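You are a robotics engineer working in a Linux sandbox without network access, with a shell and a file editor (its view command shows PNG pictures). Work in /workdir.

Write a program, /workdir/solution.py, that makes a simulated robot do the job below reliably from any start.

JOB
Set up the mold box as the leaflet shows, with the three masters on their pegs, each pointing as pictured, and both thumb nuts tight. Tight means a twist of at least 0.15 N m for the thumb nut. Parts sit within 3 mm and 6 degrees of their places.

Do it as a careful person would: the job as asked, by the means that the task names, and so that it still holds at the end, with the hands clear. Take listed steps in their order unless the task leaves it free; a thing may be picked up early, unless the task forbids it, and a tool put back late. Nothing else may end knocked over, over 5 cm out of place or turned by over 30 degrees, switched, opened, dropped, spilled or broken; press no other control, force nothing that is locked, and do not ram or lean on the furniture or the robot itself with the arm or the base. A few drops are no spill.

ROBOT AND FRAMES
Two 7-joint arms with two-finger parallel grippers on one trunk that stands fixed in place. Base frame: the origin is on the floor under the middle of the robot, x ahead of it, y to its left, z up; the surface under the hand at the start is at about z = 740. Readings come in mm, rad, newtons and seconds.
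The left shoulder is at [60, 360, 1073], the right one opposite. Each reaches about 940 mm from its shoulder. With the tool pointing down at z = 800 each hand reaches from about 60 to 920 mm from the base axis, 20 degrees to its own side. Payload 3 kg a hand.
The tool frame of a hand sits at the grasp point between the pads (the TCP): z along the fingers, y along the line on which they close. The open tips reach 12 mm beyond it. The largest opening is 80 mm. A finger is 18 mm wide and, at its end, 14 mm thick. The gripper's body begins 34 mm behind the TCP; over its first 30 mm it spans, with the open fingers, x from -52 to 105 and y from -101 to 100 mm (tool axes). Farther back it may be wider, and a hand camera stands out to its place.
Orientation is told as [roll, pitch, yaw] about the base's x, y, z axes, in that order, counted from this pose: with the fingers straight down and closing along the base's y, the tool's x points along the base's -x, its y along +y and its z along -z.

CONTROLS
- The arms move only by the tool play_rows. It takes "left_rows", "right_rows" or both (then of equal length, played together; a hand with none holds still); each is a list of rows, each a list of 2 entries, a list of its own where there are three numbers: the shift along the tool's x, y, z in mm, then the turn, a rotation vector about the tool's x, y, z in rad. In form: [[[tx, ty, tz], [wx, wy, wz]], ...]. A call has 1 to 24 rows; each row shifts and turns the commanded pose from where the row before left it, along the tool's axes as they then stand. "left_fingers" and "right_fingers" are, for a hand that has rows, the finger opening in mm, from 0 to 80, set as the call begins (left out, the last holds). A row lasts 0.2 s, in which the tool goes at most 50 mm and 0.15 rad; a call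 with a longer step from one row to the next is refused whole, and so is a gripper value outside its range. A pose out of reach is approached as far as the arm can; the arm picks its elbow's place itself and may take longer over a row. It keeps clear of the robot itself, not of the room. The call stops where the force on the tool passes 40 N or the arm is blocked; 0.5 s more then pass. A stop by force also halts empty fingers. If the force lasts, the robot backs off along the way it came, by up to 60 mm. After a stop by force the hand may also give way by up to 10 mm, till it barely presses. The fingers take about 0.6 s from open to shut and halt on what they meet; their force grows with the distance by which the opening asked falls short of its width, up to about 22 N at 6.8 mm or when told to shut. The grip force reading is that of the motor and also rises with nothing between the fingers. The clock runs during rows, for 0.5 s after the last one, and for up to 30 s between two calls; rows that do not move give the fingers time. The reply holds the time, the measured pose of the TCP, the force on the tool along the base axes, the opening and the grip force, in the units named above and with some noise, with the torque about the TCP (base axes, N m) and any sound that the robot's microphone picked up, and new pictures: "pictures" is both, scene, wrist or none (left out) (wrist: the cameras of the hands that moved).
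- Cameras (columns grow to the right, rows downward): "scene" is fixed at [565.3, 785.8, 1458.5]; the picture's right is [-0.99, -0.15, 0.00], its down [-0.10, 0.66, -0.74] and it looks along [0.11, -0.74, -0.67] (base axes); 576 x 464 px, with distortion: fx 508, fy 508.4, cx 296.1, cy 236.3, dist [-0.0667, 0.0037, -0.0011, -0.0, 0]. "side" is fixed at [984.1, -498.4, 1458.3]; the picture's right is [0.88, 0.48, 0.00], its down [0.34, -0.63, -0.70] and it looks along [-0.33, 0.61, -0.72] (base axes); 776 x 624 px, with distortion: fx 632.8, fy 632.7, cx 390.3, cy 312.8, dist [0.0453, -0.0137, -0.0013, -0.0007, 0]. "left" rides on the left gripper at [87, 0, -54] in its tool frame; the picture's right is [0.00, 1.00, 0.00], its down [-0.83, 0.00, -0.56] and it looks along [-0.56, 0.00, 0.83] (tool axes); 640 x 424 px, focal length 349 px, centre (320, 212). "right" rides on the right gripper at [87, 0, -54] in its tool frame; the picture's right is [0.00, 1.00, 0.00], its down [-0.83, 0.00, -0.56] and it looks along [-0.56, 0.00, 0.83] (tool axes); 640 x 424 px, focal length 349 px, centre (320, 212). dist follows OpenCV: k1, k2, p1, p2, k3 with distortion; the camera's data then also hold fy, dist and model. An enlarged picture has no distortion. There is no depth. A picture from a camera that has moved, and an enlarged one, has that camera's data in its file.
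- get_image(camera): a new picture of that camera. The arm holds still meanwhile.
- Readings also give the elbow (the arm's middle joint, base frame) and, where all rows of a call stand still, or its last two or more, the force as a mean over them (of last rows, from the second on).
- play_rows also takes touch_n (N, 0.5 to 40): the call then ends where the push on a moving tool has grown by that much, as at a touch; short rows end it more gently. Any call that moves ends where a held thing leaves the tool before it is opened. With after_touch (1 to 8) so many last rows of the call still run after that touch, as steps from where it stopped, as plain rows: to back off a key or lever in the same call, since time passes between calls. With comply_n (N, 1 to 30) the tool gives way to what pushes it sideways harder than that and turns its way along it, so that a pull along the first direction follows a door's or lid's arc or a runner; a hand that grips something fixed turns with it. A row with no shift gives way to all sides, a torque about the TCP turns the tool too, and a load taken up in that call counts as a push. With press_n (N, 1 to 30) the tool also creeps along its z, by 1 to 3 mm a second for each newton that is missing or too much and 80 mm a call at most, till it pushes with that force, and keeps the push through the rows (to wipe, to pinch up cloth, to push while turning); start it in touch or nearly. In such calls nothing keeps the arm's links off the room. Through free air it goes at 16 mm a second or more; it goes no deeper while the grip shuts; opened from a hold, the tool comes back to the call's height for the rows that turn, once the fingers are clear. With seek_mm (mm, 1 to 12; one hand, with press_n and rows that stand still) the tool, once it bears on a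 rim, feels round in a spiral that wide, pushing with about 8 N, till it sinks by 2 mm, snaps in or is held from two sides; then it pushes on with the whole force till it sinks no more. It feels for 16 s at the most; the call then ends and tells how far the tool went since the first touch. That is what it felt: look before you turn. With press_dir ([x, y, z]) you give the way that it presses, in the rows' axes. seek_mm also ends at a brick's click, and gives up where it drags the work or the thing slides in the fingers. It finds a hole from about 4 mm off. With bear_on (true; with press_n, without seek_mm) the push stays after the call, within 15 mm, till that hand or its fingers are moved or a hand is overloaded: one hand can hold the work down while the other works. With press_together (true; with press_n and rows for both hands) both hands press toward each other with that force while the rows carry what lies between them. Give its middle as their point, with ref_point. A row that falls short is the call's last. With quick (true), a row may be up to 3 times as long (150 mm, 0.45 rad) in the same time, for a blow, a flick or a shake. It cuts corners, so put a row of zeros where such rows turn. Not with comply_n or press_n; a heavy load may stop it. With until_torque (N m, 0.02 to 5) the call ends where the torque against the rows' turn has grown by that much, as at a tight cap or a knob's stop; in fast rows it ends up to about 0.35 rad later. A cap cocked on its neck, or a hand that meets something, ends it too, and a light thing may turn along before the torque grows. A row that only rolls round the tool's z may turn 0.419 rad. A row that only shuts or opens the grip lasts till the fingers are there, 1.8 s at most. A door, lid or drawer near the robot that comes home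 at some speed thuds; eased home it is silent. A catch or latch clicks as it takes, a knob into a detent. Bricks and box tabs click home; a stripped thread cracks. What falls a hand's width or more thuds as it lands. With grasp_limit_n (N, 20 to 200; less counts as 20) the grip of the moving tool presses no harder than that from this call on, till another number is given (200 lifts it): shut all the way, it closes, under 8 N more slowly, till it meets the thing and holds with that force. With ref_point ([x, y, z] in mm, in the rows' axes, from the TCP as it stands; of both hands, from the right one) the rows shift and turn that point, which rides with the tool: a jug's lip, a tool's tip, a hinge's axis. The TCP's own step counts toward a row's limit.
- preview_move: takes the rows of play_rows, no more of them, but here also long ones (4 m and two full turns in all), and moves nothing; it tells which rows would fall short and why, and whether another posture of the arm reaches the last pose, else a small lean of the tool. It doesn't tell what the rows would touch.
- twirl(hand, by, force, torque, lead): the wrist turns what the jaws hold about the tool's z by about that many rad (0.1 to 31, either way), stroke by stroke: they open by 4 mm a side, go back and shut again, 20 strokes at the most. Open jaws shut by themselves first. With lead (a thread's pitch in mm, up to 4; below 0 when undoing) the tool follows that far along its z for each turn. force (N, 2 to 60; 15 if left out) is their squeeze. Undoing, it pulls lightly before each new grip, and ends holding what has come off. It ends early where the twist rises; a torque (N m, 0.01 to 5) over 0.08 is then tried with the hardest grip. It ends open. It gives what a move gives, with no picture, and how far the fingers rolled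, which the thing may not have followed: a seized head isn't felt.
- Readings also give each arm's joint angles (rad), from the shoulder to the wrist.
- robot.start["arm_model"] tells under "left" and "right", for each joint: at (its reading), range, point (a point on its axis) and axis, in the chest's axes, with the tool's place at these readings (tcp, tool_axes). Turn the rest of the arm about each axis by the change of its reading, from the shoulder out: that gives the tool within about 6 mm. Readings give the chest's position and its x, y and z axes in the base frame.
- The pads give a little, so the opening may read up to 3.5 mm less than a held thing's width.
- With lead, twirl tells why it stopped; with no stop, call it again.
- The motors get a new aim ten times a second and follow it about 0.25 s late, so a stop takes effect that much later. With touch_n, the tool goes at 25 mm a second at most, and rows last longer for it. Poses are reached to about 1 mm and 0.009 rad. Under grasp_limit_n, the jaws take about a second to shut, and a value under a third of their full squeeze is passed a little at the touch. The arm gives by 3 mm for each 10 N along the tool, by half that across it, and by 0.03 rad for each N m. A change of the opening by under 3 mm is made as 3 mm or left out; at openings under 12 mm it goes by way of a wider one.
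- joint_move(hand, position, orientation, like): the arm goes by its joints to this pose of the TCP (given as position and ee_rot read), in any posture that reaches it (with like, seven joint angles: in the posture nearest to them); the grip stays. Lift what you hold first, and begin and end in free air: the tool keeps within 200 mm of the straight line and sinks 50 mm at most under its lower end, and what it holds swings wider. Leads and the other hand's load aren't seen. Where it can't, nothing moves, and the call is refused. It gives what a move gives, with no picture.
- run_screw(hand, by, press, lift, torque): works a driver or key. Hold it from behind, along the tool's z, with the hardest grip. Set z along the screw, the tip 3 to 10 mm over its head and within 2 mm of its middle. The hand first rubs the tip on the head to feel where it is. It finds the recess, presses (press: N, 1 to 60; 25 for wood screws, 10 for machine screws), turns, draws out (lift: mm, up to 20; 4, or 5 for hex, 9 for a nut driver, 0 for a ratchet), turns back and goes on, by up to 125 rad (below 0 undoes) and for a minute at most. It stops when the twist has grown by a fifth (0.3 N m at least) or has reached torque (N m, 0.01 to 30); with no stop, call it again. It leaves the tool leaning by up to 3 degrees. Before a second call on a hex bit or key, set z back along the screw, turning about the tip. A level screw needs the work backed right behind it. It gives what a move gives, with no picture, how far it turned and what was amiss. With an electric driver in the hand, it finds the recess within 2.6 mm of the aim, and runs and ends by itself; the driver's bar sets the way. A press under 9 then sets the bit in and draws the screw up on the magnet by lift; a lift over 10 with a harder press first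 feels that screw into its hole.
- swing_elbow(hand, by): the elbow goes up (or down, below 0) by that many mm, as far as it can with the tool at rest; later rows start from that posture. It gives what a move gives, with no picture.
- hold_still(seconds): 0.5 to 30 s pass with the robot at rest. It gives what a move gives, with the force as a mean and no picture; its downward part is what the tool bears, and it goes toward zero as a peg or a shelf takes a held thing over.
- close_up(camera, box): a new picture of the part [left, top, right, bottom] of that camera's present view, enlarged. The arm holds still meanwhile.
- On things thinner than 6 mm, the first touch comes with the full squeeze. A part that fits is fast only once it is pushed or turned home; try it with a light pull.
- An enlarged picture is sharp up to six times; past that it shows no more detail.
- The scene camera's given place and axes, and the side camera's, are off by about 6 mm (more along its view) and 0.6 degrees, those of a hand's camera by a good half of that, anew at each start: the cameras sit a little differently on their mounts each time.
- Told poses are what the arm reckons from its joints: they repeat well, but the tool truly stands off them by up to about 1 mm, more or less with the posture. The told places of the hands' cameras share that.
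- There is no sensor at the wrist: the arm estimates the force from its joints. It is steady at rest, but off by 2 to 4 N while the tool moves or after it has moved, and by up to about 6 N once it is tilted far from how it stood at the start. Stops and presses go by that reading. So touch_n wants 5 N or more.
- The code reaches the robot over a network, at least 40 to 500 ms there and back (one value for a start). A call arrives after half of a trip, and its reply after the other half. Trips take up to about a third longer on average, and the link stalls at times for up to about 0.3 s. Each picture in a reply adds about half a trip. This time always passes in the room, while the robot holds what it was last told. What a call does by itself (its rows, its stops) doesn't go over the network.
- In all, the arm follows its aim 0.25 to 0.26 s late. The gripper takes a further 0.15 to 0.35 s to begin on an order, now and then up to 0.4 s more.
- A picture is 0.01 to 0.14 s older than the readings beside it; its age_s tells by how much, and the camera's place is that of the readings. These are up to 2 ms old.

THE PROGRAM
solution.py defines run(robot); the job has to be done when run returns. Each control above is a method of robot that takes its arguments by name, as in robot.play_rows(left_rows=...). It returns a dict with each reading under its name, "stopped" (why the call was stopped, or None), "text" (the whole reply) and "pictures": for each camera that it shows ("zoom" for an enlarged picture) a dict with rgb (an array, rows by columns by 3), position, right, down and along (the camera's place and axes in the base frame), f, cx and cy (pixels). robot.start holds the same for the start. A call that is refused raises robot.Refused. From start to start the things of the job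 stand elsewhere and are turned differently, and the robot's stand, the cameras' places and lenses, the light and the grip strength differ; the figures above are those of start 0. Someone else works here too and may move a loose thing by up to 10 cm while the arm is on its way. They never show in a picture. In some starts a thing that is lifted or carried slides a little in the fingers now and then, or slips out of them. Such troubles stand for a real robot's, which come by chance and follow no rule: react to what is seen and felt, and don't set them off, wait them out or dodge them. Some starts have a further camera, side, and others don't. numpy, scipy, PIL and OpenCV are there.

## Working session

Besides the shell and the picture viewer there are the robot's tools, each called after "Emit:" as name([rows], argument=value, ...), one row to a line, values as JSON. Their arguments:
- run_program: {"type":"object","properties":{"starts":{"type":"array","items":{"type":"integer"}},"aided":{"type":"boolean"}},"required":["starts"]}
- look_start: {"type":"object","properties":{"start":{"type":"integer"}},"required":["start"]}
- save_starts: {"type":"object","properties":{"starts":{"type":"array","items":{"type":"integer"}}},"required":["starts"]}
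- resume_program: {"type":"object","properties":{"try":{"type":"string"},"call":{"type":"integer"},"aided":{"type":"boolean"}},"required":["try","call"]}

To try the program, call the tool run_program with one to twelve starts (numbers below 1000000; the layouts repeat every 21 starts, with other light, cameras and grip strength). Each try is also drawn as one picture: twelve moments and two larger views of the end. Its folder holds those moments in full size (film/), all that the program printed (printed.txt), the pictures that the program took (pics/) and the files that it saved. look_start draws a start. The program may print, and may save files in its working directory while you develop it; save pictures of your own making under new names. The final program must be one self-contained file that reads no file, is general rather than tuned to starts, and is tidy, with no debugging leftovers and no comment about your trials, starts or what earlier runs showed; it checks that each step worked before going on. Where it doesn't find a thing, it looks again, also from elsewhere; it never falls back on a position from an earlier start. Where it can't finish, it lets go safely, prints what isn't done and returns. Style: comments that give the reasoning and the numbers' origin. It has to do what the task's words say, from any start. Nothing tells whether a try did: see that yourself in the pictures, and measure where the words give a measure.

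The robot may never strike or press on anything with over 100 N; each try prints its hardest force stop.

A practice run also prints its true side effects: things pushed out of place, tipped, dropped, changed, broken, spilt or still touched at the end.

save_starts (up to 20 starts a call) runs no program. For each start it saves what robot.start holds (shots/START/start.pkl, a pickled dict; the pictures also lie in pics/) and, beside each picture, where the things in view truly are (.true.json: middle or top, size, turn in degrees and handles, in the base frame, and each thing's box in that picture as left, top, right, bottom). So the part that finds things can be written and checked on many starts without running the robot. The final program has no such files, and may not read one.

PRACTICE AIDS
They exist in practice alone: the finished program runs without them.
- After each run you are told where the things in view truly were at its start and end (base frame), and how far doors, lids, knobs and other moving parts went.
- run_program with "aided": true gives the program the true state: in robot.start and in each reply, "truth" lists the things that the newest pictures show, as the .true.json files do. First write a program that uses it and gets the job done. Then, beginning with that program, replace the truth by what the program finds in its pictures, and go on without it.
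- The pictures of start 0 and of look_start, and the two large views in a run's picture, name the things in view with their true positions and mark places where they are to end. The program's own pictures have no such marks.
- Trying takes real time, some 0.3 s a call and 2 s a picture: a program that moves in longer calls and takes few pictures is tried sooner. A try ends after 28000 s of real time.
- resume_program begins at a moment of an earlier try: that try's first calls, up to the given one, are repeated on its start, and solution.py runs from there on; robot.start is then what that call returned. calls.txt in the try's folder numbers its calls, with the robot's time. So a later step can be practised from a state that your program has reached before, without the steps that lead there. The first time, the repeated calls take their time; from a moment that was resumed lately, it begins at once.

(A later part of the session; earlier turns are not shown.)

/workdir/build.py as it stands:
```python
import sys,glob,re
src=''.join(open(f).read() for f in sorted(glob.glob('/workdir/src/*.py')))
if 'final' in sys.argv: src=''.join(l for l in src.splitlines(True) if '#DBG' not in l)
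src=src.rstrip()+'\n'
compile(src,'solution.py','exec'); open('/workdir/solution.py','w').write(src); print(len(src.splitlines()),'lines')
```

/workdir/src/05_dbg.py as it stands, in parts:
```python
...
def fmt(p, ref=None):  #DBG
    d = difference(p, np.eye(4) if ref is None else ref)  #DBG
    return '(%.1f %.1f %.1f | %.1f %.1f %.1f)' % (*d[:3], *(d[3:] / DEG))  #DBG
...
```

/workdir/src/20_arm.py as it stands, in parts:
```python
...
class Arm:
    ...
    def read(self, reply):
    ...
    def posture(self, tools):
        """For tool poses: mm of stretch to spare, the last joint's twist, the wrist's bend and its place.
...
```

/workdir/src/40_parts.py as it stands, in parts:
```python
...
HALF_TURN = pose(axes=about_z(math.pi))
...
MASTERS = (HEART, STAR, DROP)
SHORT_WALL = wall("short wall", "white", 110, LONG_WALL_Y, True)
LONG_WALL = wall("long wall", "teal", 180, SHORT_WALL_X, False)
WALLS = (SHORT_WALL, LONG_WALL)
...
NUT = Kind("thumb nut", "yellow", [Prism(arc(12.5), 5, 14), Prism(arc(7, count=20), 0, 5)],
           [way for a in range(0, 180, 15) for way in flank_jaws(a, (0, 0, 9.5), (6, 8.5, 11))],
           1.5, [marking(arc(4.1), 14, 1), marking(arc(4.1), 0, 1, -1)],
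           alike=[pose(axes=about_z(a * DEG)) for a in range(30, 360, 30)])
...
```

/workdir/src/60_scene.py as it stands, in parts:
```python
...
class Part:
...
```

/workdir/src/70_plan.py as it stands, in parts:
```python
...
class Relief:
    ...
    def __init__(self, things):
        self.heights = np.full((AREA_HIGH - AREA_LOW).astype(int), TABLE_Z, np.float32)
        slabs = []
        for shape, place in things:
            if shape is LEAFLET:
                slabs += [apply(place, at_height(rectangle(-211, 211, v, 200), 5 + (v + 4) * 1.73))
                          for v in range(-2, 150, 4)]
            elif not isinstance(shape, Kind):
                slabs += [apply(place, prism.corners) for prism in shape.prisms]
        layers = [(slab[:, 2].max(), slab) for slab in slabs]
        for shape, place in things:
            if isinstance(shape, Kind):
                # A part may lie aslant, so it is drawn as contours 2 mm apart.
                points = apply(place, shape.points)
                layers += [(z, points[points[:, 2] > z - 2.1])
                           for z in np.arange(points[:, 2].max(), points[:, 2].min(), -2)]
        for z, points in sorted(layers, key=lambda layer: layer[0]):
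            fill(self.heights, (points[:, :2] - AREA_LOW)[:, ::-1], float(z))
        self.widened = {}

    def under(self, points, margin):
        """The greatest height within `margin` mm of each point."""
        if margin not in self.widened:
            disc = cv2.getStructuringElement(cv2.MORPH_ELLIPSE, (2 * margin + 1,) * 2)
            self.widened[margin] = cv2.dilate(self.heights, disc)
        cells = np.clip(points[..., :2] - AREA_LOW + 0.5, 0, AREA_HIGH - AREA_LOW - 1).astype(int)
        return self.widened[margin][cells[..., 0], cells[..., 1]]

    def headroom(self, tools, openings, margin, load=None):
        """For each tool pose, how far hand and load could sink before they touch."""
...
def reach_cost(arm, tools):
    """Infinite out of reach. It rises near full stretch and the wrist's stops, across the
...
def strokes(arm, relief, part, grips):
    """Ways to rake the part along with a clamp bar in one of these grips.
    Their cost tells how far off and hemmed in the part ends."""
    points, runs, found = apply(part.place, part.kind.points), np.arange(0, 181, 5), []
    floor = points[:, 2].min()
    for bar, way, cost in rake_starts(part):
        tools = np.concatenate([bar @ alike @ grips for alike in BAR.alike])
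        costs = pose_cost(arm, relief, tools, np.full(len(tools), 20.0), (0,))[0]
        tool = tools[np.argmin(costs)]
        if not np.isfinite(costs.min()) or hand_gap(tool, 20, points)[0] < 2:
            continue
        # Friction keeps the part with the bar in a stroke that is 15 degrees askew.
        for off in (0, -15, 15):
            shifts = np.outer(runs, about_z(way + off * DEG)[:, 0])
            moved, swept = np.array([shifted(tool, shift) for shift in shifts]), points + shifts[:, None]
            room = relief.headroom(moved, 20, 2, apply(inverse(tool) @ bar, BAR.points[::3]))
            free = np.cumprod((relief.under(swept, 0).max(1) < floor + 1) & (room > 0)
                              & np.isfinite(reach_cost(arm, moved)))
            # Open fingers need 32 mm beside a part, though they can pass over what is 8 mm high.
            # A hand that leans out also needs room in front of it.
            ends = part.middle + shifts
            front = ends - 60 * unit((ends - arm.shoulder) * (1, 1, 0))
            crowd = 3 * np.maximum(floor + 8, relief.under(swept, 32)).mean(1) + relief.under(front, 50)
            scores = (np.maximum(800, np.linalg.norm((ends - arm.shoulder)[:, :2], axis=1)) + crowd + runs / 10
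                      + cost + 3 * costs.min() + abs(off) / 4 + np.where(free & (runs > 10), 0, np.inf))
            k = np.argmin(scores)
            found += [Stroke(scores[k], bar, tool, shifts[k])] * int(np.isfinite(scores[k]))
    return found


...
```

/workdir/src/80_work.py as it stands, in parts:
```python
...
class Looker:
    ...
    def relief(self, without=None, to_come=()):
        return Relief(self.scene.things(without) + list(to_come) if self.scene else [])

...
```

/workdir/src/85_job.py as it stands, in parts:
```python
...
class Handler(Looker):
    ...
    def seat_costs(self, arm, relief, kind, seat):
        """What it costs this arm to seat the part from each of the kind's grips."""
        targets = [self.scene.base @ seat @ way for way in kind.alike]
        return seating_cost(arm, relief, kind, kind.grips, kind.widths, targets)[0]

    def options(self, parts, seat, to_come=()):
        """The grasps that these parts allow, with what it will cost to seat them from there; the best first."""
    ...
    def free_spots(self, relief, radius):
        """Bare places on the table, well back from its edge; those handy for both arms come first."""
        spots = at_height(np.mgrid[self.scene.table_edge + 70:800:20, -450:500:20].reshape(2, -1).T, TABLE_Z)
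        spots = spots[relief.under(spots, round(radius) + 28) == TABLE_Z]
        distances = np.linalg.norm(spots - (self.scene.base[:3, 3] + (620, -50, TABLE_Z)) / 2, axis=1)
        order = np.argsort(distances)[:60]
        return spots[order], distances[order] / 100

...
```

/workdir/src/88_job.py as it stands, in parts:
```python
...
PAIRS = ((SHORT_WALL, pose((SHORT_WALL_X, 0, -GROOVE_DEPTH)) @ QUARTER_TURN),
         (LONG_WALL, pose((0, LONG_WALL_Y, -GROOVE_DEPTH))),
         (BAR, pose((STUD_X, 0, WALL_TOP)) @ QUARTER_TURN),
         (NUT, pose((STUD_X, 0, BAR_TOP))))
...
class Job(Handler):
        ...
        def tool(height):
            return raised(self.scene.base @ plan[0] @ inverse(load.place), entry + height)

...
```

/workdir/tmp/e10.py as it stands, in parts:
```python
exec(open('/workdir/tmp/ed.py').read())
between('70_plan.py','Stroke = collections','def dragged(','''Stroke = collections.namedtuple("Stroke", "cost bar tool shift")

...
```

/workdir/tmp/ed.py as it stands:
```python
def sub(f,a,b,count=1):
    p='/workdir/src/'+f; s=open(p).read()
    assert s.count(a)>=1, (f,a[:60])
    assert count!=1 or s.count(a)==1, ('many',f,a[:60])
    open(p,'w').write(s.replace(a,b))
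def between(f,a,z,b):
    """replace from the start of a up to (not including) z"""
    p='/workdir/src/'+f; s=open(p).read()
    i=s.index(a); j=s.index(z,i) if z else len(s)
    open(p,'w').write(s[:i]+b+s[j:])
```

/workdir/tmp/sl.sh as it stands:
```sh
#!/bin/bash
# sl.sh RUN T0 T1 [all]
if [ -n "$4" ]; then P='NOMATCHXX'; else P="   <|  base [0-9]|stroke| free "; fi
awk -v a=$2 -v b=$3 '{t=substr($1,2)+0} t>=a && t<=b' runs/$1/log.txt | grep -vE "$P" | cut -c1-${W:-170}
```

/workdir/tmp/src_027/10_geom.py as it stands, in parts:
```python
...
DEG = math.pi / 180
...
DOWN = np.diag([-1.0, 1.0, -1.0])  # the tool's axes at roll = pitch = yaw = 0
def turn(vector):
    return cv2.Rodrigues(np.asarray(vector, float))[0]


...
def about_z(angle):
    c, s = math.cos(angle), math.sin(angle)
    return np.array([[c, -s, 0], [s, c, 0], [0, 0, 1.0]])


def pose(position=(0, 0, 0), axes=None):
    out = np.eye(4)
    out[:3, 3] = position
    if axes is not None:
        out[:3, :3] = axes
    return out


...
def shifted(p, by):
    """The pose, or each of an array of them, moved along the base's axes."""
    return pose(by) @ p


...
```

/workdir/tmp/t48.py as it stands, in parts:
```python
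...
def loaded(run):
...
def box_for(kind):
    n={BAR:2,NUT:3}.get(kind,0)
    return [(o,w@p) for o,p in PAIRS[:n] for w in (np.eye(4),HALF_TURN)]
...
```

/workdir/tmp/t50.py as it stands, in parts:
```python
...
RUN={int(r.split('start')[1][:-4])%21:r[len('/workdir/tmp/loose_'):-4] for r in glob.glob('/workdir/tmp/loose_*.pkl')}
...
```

View /workdir/tmp/m1.png

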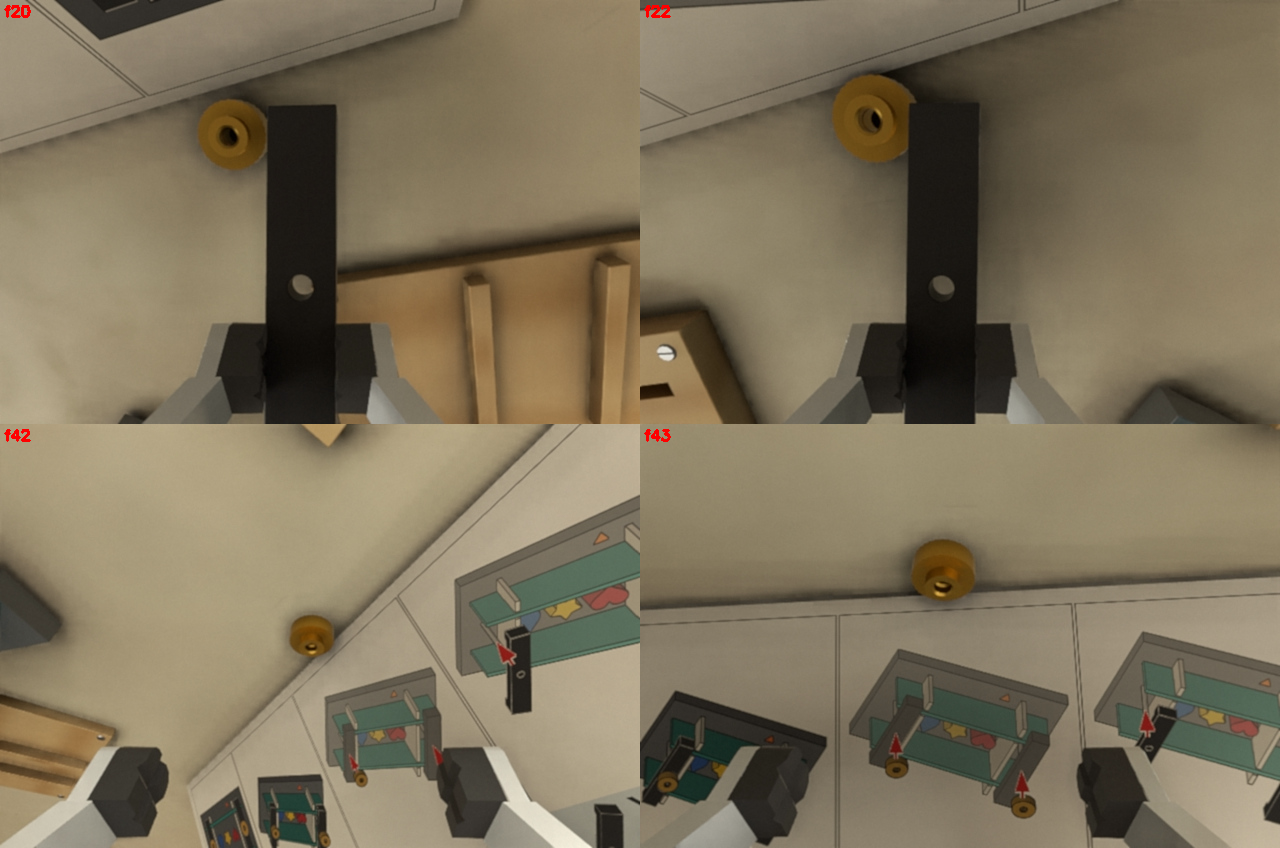

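```bash
cd /workdir && cat > tmp/t56.py <<'EOF'
import sys
sys.argv=['x','none']
exec(open('/workdir/tmp/t51.py').read())
job,sc=loaded(RUN[134%21]); sc.seated=box_for(NUT); sc.base=pose((630,127,756),about_z(-37.7*DEG))
lf=sc.leaflet
for x,y in ((867.3,199.7),(862,199.7),(855,199.7),(845,199.7),(865,300),(865,100)):
  for far in (0,1):
    sc.leaflet=shifted(lf,(200*far,0,0))
    part=Part(NUT,pose((x,y,754.1),turn((math.pi,0,0)))); sc.loose=[part]
    O=job.options([part],np.eye(4)); 
    print(x,y,'no leaflet' if far else 'leaflet', len(O), [('%.1f'%g.cost, round(math.acos(-g.tool[2,2])/DEG), round(g.width), round(g.opening)) for g in O[:3]])
sc.leaflet=lf
part=Part(NUT,pose((867.3,199.7,754.1),turn((math.pi,0,0)))); sc.loose=[part]; rel=job.relief(part); arm=job.arms[0]
T=part.place@NUT.grips; ok=np.isfinite(reach_cost(arm,T))&(T[:,2,2]<-.6); h=rel.headroom(T[ok],33,1)
for k in np.argsort(-h)[:6]: t=T[ok][k]; print('%.1f'%h[k],round(math.acos(-t[2,2])/DEG),fmt(t@pose(axes=DOWN)),arm.posture(t)[0].round())
EOF
export OMP_NUM_THREADS=1; python tmp/t56.py
```

```text
867.3 199.7 leaflet 0 []
867.3 199.7 no leaflet 32 [('11.2', 12, 25, 45), ('11.3', 12, 25, 45), ('11.3', 12, 25, 45)]
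862 199.7 leaflet 4 [('11.5', 12, 25, 38), ('13.3', 18, 25, 45), ('13.7', 24, 25, 45)]
862 199.7 no leaflet 38 [('11.0', 12, 25, 45), ('11.1', 12, 25, 45), ('11.1', 12, 25, 45)]
855 199.7 leaflet 14 [('10.8', 12, 25, 45), ('10.9', 12, 25, 45), ('11.9', 12, 25, 45)]
855 199.7 no leaflet 51 [('10.8', 12, 25, 45), ('10.8', 12, 25, 45), ('10.8', 12, 25, 45)]
845 199.7 leaflet 21 [('10.4', 6, 25, 45), ('10.4', 12, 25, 45), ('10.4', 12, 25, 45)]
845 199.7 no leaflet 60 [('10.4', 6, 25, 45), ('10.4', 12, 25, 45), ('10.4', 12, 25, 45)]
865 300 leaflet 0 []
865 300 no leaflet 60 [('10.6', 12, 25, 45), ('10.7', 12, 25, 45), ('10.7', 6, 25, 45)]
865 100 leaflet 2 [('14.6', 24, 25, 45), ('15.2', 18, 25, 33)]
865 100 no leaflet 9 [('14.2', 24, 25, 45), ('14.3', 24, 25, 45), ('14.4', 24, 25, 45)]
-0.8 30 (861.8 199.7 754.1 | -0.0 -30.0 0.0) 53.0
-0.8 30 (861.8 199.7 754.1 | 46.6 -0.0 -173.9) 53.0
-1.1 24 (862.8 199.7 754.6 | -0.0 -24.0 0.0) 43.0
-1.5 36 (860.8 199.7 753.5 | 55.6 -0.0 -171.2) 60.0
-2.0 18 (863.9 199.7 755.1 | -0.0 -18.0 0.0) 30.0
-3.0 12 (865.0 199.7 755.4 | -0.0 -12.0 0.0) 14.0
```

```bash
cd /workdir && cat > tmp/e11.py <<'EOF'
exec(open('/workdir/tmp/ed.py').read())
sub('70_plan.py','''5 + (v + 4) * 1.73))
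                          for v in range(-2, 150, 4)]''','''5 + (v + 1) * 1.73))
                          for v in range(-2, 150, 2)]''')
EOF
python tmp/e11.py; python build.py; cat >> tmp/t56.py <<'EOF'
S=sorted([s for arm in job.arms for s in strokes(arm,rel,part,ENDS)],key=lambda s:s.cost); print([(round(s.cost),s.shift.round()) for s in S[:6]])
EOF
export OMP_NUM_THREADS=1; python tmp/t56.py | grep -v "no leaf"
```

```text
2705 lines
867.3 199.7 leaflet 3 [('12.8', 12, 25, 38), ('13.5', 18, 25, 45), ('13.7', 24, 25, 45)]
862 199.7 leaflet 7 [('11.1', 12, 25, 45), ('12.3', 12, 25, 45), ('13.3', 18, 25, 45)]
855 199.7 leaflet 16 [('10.8', 12, 25, 45), ('10.8', 12, 25, 45), ('10.9', 12, 25, 45)]
845 199.7 leaflet 23 [('10.4', 6, 25, 45), ('10.4', 12, 25, 45), ('10.4', 12, 25, 45)]
865 300 leaflet 0 []
865 100 leaflet 2 [('14.4', 18, 25, 45), ('14.6', 24, 25, 45)]
1.8 12 (865.0 199.7 755.4 | -0.0 -12.0 0.0) 14.0
0.9 18 (863.9 199.7 755.1 | -0.0 -18.0 0.0) 30.0
0.0 24 (862.8 199.7 754.6 | -0.0 -24.0 0.0) 43.0
-0.8 30 (861.8 199.7 754.1 | 46.6 -0.0 -173.9) 53.0
-0.8 30 (861.8 199.7 754.1 | -0.0 -30.0 0.0) 53.0
-1.5 36 (861.1 198.0 753.5 | 51.2 6.7 -157.5) 44.0
[]
```

```bash
cd /workdir && cat > tmp/e12.py <<'EOF'
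exec(open('/workdir/tmp/ed.py').read())
sub('70_plan.py','''            free = np.cumprod((relief.under(swept, 0).max(1) < floor + 1) & (room > 0)
                              & np.isfinite(reach_cost(arm, moved)))
''','''            # It may touch something to begin with, but must not be driven into it.
            sunk = np.maximum(0, relief.under(swept, 0) - swept[..., 2] - 1).sum(1)
            free = np.cumprod((sunk <= sunk[0]) & (room > 0) & np.isfinite(reach_cost(arm, moved)))
''')
EOF
python tmp/e12.py; python build.py; export OMP_NUM_THREADS=1; python tmp/t56.py | tail -1
```

```text
2706 lines
[(3849, array([-35., 130.,   0.])), (3855, array([-22.,  82.,   0.])), (3884, array([-16., 179.,   0.])), (3906, array([ -2., -20.,   0.])), (3909, array([ -1., -15.,   0.])), (3914, array([-2., 20.,  0.]))]
```

Emit:
resume_program(try="026_start134", call=567)

```text
start 134: the program ran to its end; ended at 1635 s after 307 calls; force stops 0; side effects: none; picture: runs/036_start134/film.png
truly, at the start (base frame, mm): mold base middle [633.0, 127.0, 779.0], turned -38.0 degrees; heart master middle [884.0, -133.0, 748.0], turned -169.0 degrees; star master middle [626.0, -82.0, 756.0], turned 123.0 degrees; drop master middle [474.0, 54.0, 748.0], turned 115.0 degrees; short wall middle [624.0, 390.0, 769.0], turned -90.0 degrees; long wall middle [678.0, 390.0, 769.0], turned -90.0 degrees; clamp bar middle [564.0, -199.0, 747.0], turned -121.0 degrees; short wall middle [732.0, 390.0, 769.0], turned -90.0 degrees; long wall middle [786.0, 390.0, 769.0], turned -90.0 degrees; clamp bar middle [670.0, -175.0, 751.0], turned -118.0 degrees; thumb nut middle [680.0, -86.0, 755.0], turned -87.0 degrees; thumb nut middle [833.0, 51.0, 747.0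], turned -114.0 degrees
truly, at the end (base frame, mm): mold base middle [628.0, 125.0, 779.0], turned -37.0 degrees; heart master middle [601.0, 146.0, 764.0], turned -37.0 degrees; star master middle [629.0, 127.0, 764.0], turned -37.0 degrees; drop master middle [657.0, 107.0, 764.0], turned -37.0 degrees; short wall middle [673.0, 92.0, 772.0], turned -127.0 degrees; long wall middle [649.0, 155.0, 772.0], turned -37.0 degrees; clamp bar middle [688.0, 81.0, 799.0], turned 54.0 degrees; short wall middle [583.0, 159.0, 772.0], turned -127.0 degrees; long wall middle [606.0, 97.0, 772.0], turned -37.0 degrees; clamp bar middle [568.0, 170.0, 799.0], turned 53.0 degrees; thumb nut middle [688.0, 81.0, 813.0], turned -24.0 degrees; thumb nut middle [568.0, 170.0, 813.0], turned 164.0 degrees
Trying again: the thumb nut can't be gripped where it lies
Trying again: the thumb nut can't be gripped where it lies
Trying again: the thumb nut lies beyond reach
Trying again: the thumb nut can't be gripped where it lies
The mold box is set up and both thumb nuts are tight.
```

```bash
cd /workdir && W=170 tmp/sl.sh 036_start134 1090 2900 | grep -v "   at " | grep -vE "patch .* 0\.[0-4][0-9] 0\." | head -80
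```

```text
[1093] drawn {'heart': '(-34.0 0.0 0.0 | 0.0 0.0 180.0)', 'star': '(0.0 0.0 0.0 | 0.0 0.0 0.0)', 'drop': '(34.0 0.0 0.0 | 0.0 0.0 0.0)'}
[1093] preset [('thumb nut', array([876.,  28., 747.]))]
[1093] STEP thumb nut (-75.0 0.0 49.5 | 0.0 0.0 180.0)
[1093]  rough
[1093] TROUBLE the thumb nut can't be gripped where it lies 
[1104]   patch thumb nut [871.  31. 752.] 0.93 0.66 ('(876.1 27.1 753.2 | -169.8 59.8 0.0)', np.float32(0.8477763))
[1104]  rough
[1104]  rake thumb nut [876.  27. 746.] (835.6 53.5 760.4 | 0.0 18.0 0.0) [ -45. -169.    0.]
[1104]  grasp clamp bar left cost 4.5 grip (-32.9 0.0 15.7 | -37.4 0.0 176.1) open 40
[1123]   locate clamp bar [17, 18] 0.87 0.90/258 (571.1 173.0 795.6 | 1.3 1.1 50.8) 
[1138]   load 19 0.99 0.69/70 (0.2 0.2 0.7 | 1.5 1.0 -0.4) w 19.1 
[1139]   lifted [-1.5  0.4  0. ] [-0.07 -0.06 -0.06]
[1141]  sweep left (835.6 53.5 760.4 | 0.0 18.0 0.0) [ -5. -19.   0.]
[1152]   load 20 0.99 0.82/72 (0.0 0.1 -0.6 | 0.4 -0.9 0.1) w 19.4 
[1157]   swept [ -6. -20.  -1.] [-0.7  0.9  3.3]
[1158]   load 23 0.99 0.82/69 (-0.1 0.2 0.6 | 0.3 0.6 -0.2) w 19.1 
[1158]  aside clamp bar cost 17.3 (500.0 30.0 744.5 | 0.0 0.0 20.0)
[1187]   patch thumb nut [868.  15. 752.] 0.92 0.59 ('(875.5 12.2 753.2 | 65.7 167.6 0.0)', np.float32(0.86018044))
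[1187]  grasp clamp bar left cost 1.0 grip (0.0 0.0 13.8 | 0.0 0.0 -0.0) open 40
[1194]   locate clamp bar [27, 28] 1.00 0.89/277 (500.1 30.2 743.8 | 0.0 -0.0 19.9) 
[1202]   load 29 0.90 0.87/84 (-0.4 -0.0 0.6 | 0.1 0.1 -0.0) w 19.4 
[1204]   lifted [-1.7 -1.   0.3] [ 0.02 -0.05 -0.04]
[1212]   load 30 0.93 0.67/84 (-0.2 0.0 0.3 | 0.2 -0.0 -0.0) w 19.4 
[1213]   load 31 0.95 0.67/84 (-0.2 -0.0 0.1 | -0.3 0.2 -0.0) w 19.4 
[1215]   hover (-0.2 -0.5 0.0 | 0.0 0.1 0.1)
[1219]   down 8 1.0 [-1.4  0.4  1.5]
[1220]   in (0.3 0.5 1.0 | -0.0 0.2 -0.1) [-1.2  0.5  1.5]
[1228]   confirm clamp bar 32 0.82 0.88/276 (0.3 0.4 0.0 | -2.0 0.2 -0.1) 
[1228]  rough
[1228] TROUBLE the thumb nut can't be gripped where it lies 
[1238]   patch thumb nut [869.  16. 752.] 0.90 0.63 ('(875.6 12.3 753.1 | -7.0 -179.9 -0.0)', np.float32(0.85222834))
[1238]  rough
[1238] TROUBLE the thumb nut lies beyond reach 
[1238]  rough
[1238] TROUBLE the thumb nut can't be gripped where it lies 
[1254]   patch thumb nut [868.  16. 752.] 0.91 0.64 ('(875.4 12.4 753.3 | -131.6 -122.8 -0.0)', np.float32(0.8611668))
[1254]  rough
[1254]  rake thumb nut [875.  12. 746.] (834.8 38.9 760.5 | 0.0 18.0 0.0) [ -44. -164.    0.]
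[1254]  grasp clamp bar left cost 6.0 grip (-8.0 0.0 13.7 | -64.5 0.0 168.0) open 40
[1273]   locate clamp bar [40, 41] 0.89 0.89/244 (570.8 172.9 796.6 | -2.4 2.5 -128.3) 
[1288]   load 42 0.98 0.70/63 (0.0 -0.2 0.1 | -2.9 -0.5 0.1) w 19.4 
[1289]   lifted [-2.1  0.  -0.4] [-0.06  0.06 -0.04]
[1290]  sweep left (830.8 -6.6 760.5 | 1.6 18.0 -9.9) [-16. 179.   0.]
[1303]   load 43 1.00 0.81/64 (0.1 -0.0 -1.0 | 0.1 0.8 0.2) w 19.4 
[1314]   swept [-16. 179.  -1.] [-1.2 -1.3  2.8]
[1315]   load 46 0.99 0.82/64 (0.1 -0.1 0.4 | 0.2 -0.5 -0.4) w 19.4 
[1315]  aside clamp bar cost 17.3 (500.0 30.0 744.5 | 0.0 0.0 20.0)
[1333]    elbow left [ 1.278  0.497 -0.536  2.26  -1.227  0.463 -0.857]
[1343]   patch thumb nut [863. 187. 752.] 0.90 0.63 ('(869.5 184.7 754.4 | -133.1 -117.3 0.3)', np.float32(0.73668987))
[1343]  grasp clamp bar left cost 1.0 grip (0.0 0.0 13.8 | 0.0 0.0 -0.0) open 40
[1352]   locate clamp bar [50, 51] 1.00 0.90/277 (500.2 33.6 743.9 | 0.0 -0.0 19.8) 
[1359]   load 52 0.90 0.86/85 (-0.5 0.0 0.6 | 0.0 0.2 0.1) w 19.4 
[1361]   lifted [-1.3  0.1  0.4] [-0.07  0.08  0.01]
[1368]   load 53 0.92 0.67/85 (-0.2 0.0 0.2 | 0.3 -0.0 -0.0) w 19.4 
[1370]   load 54 0.95 0.67/86 (-0.2 -0.0 -1.1 | -0.3 0.1 0.1) w 19.4 
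[1372]   hover (0.5 0.2 -0.7 | -0.2 0.0 -0.1)
[1374]   down 8 23.3 [-1.6  0.2  1.3]
[1376]   down 14 22.9 [-0.8 -0.3  1. ]
[1383]   sought 0.9 [-0.4  0.8  0.1]
[1384]   in (3.5 -1.9 0.9 | 0.4 0.3 0.3) [-0.5  0.7  0.4]
[1392]   confirm clamp bar 55 0.81 0.87/276 (0.5 -0.9 0.1 | -2.2 0.1 -0.5) 
[1392]  grasp thumb nut left cost 17.3 grip (-0.6 -2.2 -1.3 | 136.5 104.8 -14.4) open 33
[1399]   locate thumb nut [57, 58] 0.95 0.73/139 (869.4 184.4 754.1 | -135.5 -118.2 -0.4) 
[1406]   load 59 0.77 0.54/47 (0.1 0.7 0.8 | 3.4 -0.3 0.2) w 23.8 
[1408]   lifted [-1.2 -0.1 -0.1] [-0.04  0.04 -0.04]
[1409]  aside thumb nut cost inf (540.0 30.0 740.0 | 0.0 0.0 0.0)
[1409]  hand over thumb nut cost -2.6 (0.0 0.0 15.5 | 0.0 0.0 165.0) [ 0.03 -1.   -0.04] [-0.    0.91 -0.41]
[1416]   load 60 0.76 0.51/46 (0.0 0.2 0.1 | 0.6 -0.1 -0.0) w 23.4 
[1421]   offered 61 0.85 (-0.2 -0.8 1.4 | -2.4 0.9 -0.4)
[1426]   taken 23.8 24.946473340526012 (0.1 0.6 -0.2 | -0.0 -0.1 -0.2) [ 1.1 -1.4 -0.9]
[1436]    unwind left [-0.503 -0.773  0.342  2.726  0.26   1.171 -0.354]
[1439]   load 62 0.95 0.82/46 (1.3 -0.4 -0.5 | -1.0 -0.5 -0.4) w 23.8 
[1447]   load 63 0.95 0.88/45 (-0.1 0.1 -0.0 | -0.0 0.2 -0.0) w 23.8 
[1448]   load 64 0.95 0.89/45 (-0.1 0.0 -0.1 | -0.0 0.1 -0.0) w 23.8 
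[1450]   hover (0.2 -0.4 -0.3 | -0.0 -0.0 0.1)
[1452]   down 8 1.1 [0.9 1.9 0.1]
[1453]   in (0.1 0.5 7.8 | 0.0 0.1 -0.1) [0.7 1.5 0.1]
[1463]    elbow right [ 1.073  0.813 -0.367  1.377  0.34   1.011  0.471]
[1620]   TIGHT [24.1, 23.8, 23.0, 22.3, 22.3, 22.3, 22.3, 22.3, 23.0, 23.8] [0.13, 0.07, 0.23, 0.28, 0.52, 0.56, 0.55, 0.54, 0.53]
[1628]   confirm thumb nut 66 0.92 0.81/128 (-0.1 -0.5 1.0 | -0.0 -0.0 0.1) 
```

```bash
cd /workdir; sed -i 's/^PRE, LAST = .*/PRE, LAST = 0, 99  #DBG/; s/^HINT = .*/HINT = None  #DBG/' src/05_dbg.py; python build.py; cat > tmp/t57.py <<'EOF'
import sys
sys.argv=['x','none']
exec(open('/workdir/tmp/t51.py').read())
for L in range(21):
    job,sc=loaded(RUN[L]); sc.loose=[p for p in sc.loose if p.kind not in MASTERS+WALLS]; sc.seated=[(SHORT_WALL,w@PAIRS[0][1]) for w in (np.eye(4),HALF_TURN)]
    rel=job.relief(); out=[]
    for kind in WALLS:
        sp=job.free_spots(rel,kind.radius)[0]
        both=[s for s in sp if all(np.linalg.norm((s-a.shoulder)[:2])<790 for a in job.arms)]
        out.append('%s %d spots, %d for both'%(kind.name,len(sp),len(both)))
    seats=[[np.isfinite(job.seat_costs(a,rel,LONG_WALL,w@PAIRS[1][1])).any() for w in (np.eye(4),HALF_TURN)] for a in job.arms]
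    print(L,out,'seat L/R',np.array(seats).astype(int).tolist(),flush=True)
EOF
export OMP_NUM_THREADS=1; timeout 550 python tmp/t57.py
```

```text
2706 lines
0 ['short wall 60 spots, 39 for both', 'long wall 60 spots, 12 for both'] seat L/R [[1, 1], [0, 1]]
1 ['short wall 60 spots, 9 for both', 'long wall 60 spots, 0 for both'] seat L/R [[1, 1], [1, 1]]
2 ['short wall 60 spots, 31 for both', 'long wall 60 spots, 9 for both'] seat L/R [[1, 1], [0, 0]]
3 ['short wall 60 spots, 7 for both', 'long wall 52 spots, 0 for both'] seat L/R [[1, 1], [1, 1]]
4 ['short wall 60 spots, 1 for both', 'long wall 60 spots, 0 for both'] seat L/R [[1, 1], [1, 1]]
5 ['short wall 60 spots, 5 for both', 'long wall 51 spots, 0 for both'] seat L/R [[1, 1], [1, 1]]
6 ['short wall 60 spots, 11 for both', 'long wall 60 spots, 3 for both'] seat L/R [[1, 1], [1, 1]]
7 ['short wall 60 spots, 23 for both', 'long wall 30 spots, 3 for both'] seat L/R [[1, 1], [1, 1]]
8 ['short wall 60 spots, 10 for both', 'long wall 60 spots, 0 for both'] seat L/R [[1, 1], [1, 1]]
9 ['short wall 60 spots, 40 for both', 'long wall 60 spots, 7 for both'] seat L/R [[1, 1], [0, 0]]
10 ['short wall 60 spots, 3 for both', 'long wall 48 spots, 0 for both'] seat L/R [[1, 1], [1, 1]]
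11 ['short wall 60 spots, 31 for both', 'long wall 60 spots, 12 for both'] seat L/R [[1, 1], [1, 1]]
12 ['short wall 60 spots, 30 for both', 'long wall 60 spots, 11 for both'] seat L/R [[1, 1], [0, 0]]
13 ['short wall 60 spots, 4 for both', 'long wall 50 spots, 0 for both'] seat L/R [[1, 1], [1, 1]]
14 ['short wall 60 spots, 13 for both', 'long wall 60 spots, 4 for both'] seat L/R [[1, 1], [1, 1]]
15 ['short wall 60 spots, 20 for both', 'long wall 56 spots, 0 for both'] seat L/R [[1, 1], [1, 1]]
16 ['short wall 60 spots, 21 for both', 'long wall 60 spots, 9 for both'] seat L/R [[1, 1], [1, 1]]
17 ['short wall 60 spots, 36 for both', 'long wall 60 spots, 1 for both'] seat L/R [[1, 1], [1, 1]]
18 ['short wall 60 spots, 14 for both', 'long wall 35 spots, 0 for both'] seat L/R [[1, 1], [1, 1]]
19 ['short wall 60 spots, 30 for both', 'long wall 60 spots, 11 for both'] seat L/R [[1, 1], [1, 1]]
20 ['short wall 60 spots, 13 for both', 'long wall 60 spots, 0 for both'] seat L/R [[1, 1], [1, 1]]
```

```bash
cd /workdir && cat src/01_head.py && cat build.py && wc -l src/*.py && ls runs | tail -20
```

```text
"""Sets up the mold box: three masters on their pegs, four walls, two clamp bars, two thumb nuts.

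All seeing is done with the hand cameras, which are first calibrated on the base and on their own
fingers. Each thing is found by its colour and then placed by fitting its edges in several views.
The masters' pegs and directions are read from the leaflet's drawing. For each part a grip is
chosen that the arm can reach both where the part lies and at its seat; failing that, the part is
set aside or passed to the other hand. It is lined up by sight, lowered by touch and checked from
two sides. After a slip, or when a thing has been moved, the step begins again with a fresh look.
"""

import sys,glob,re
src=''.join(open(f).read() for f in sorted(glob.glob('/workdir/src/*.py')))
if 'final' in sys.argv: src=''.join(l for l in src.splitlines(True) if '#DBG' not in l)
src=src.rstrip()+'\n'
compile(src,'solution.py','exec'); open('/workdir/solution.py','w').write(src); print(len(src.splitlines()),'lines')
    10 src/01_head.py
    56 src/05_dbg.py
    94 src/10_geom.py
   233 src/20_arm.py
   129 src/30_shape.py
   217 src/40_parts.py
    55 src/45_colour.py
   125 src/50_fit.py
   217 src/55_find.py
   286 src/60_scene.py
   337 src/70_plan.py
   251 src/80_work.py
   237 src/85_job.py
   459 src/88_job.py
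  2706 total
029_start201
029_start202
029_start203
029_start204
029_start205
029_start206
029_start207
029_start208
029_start209
029_start210
029_start211
030_start202
030_start205
030_start207
031_start205
032_start207
033_start202
034_start134
035_start134
036_start134
```

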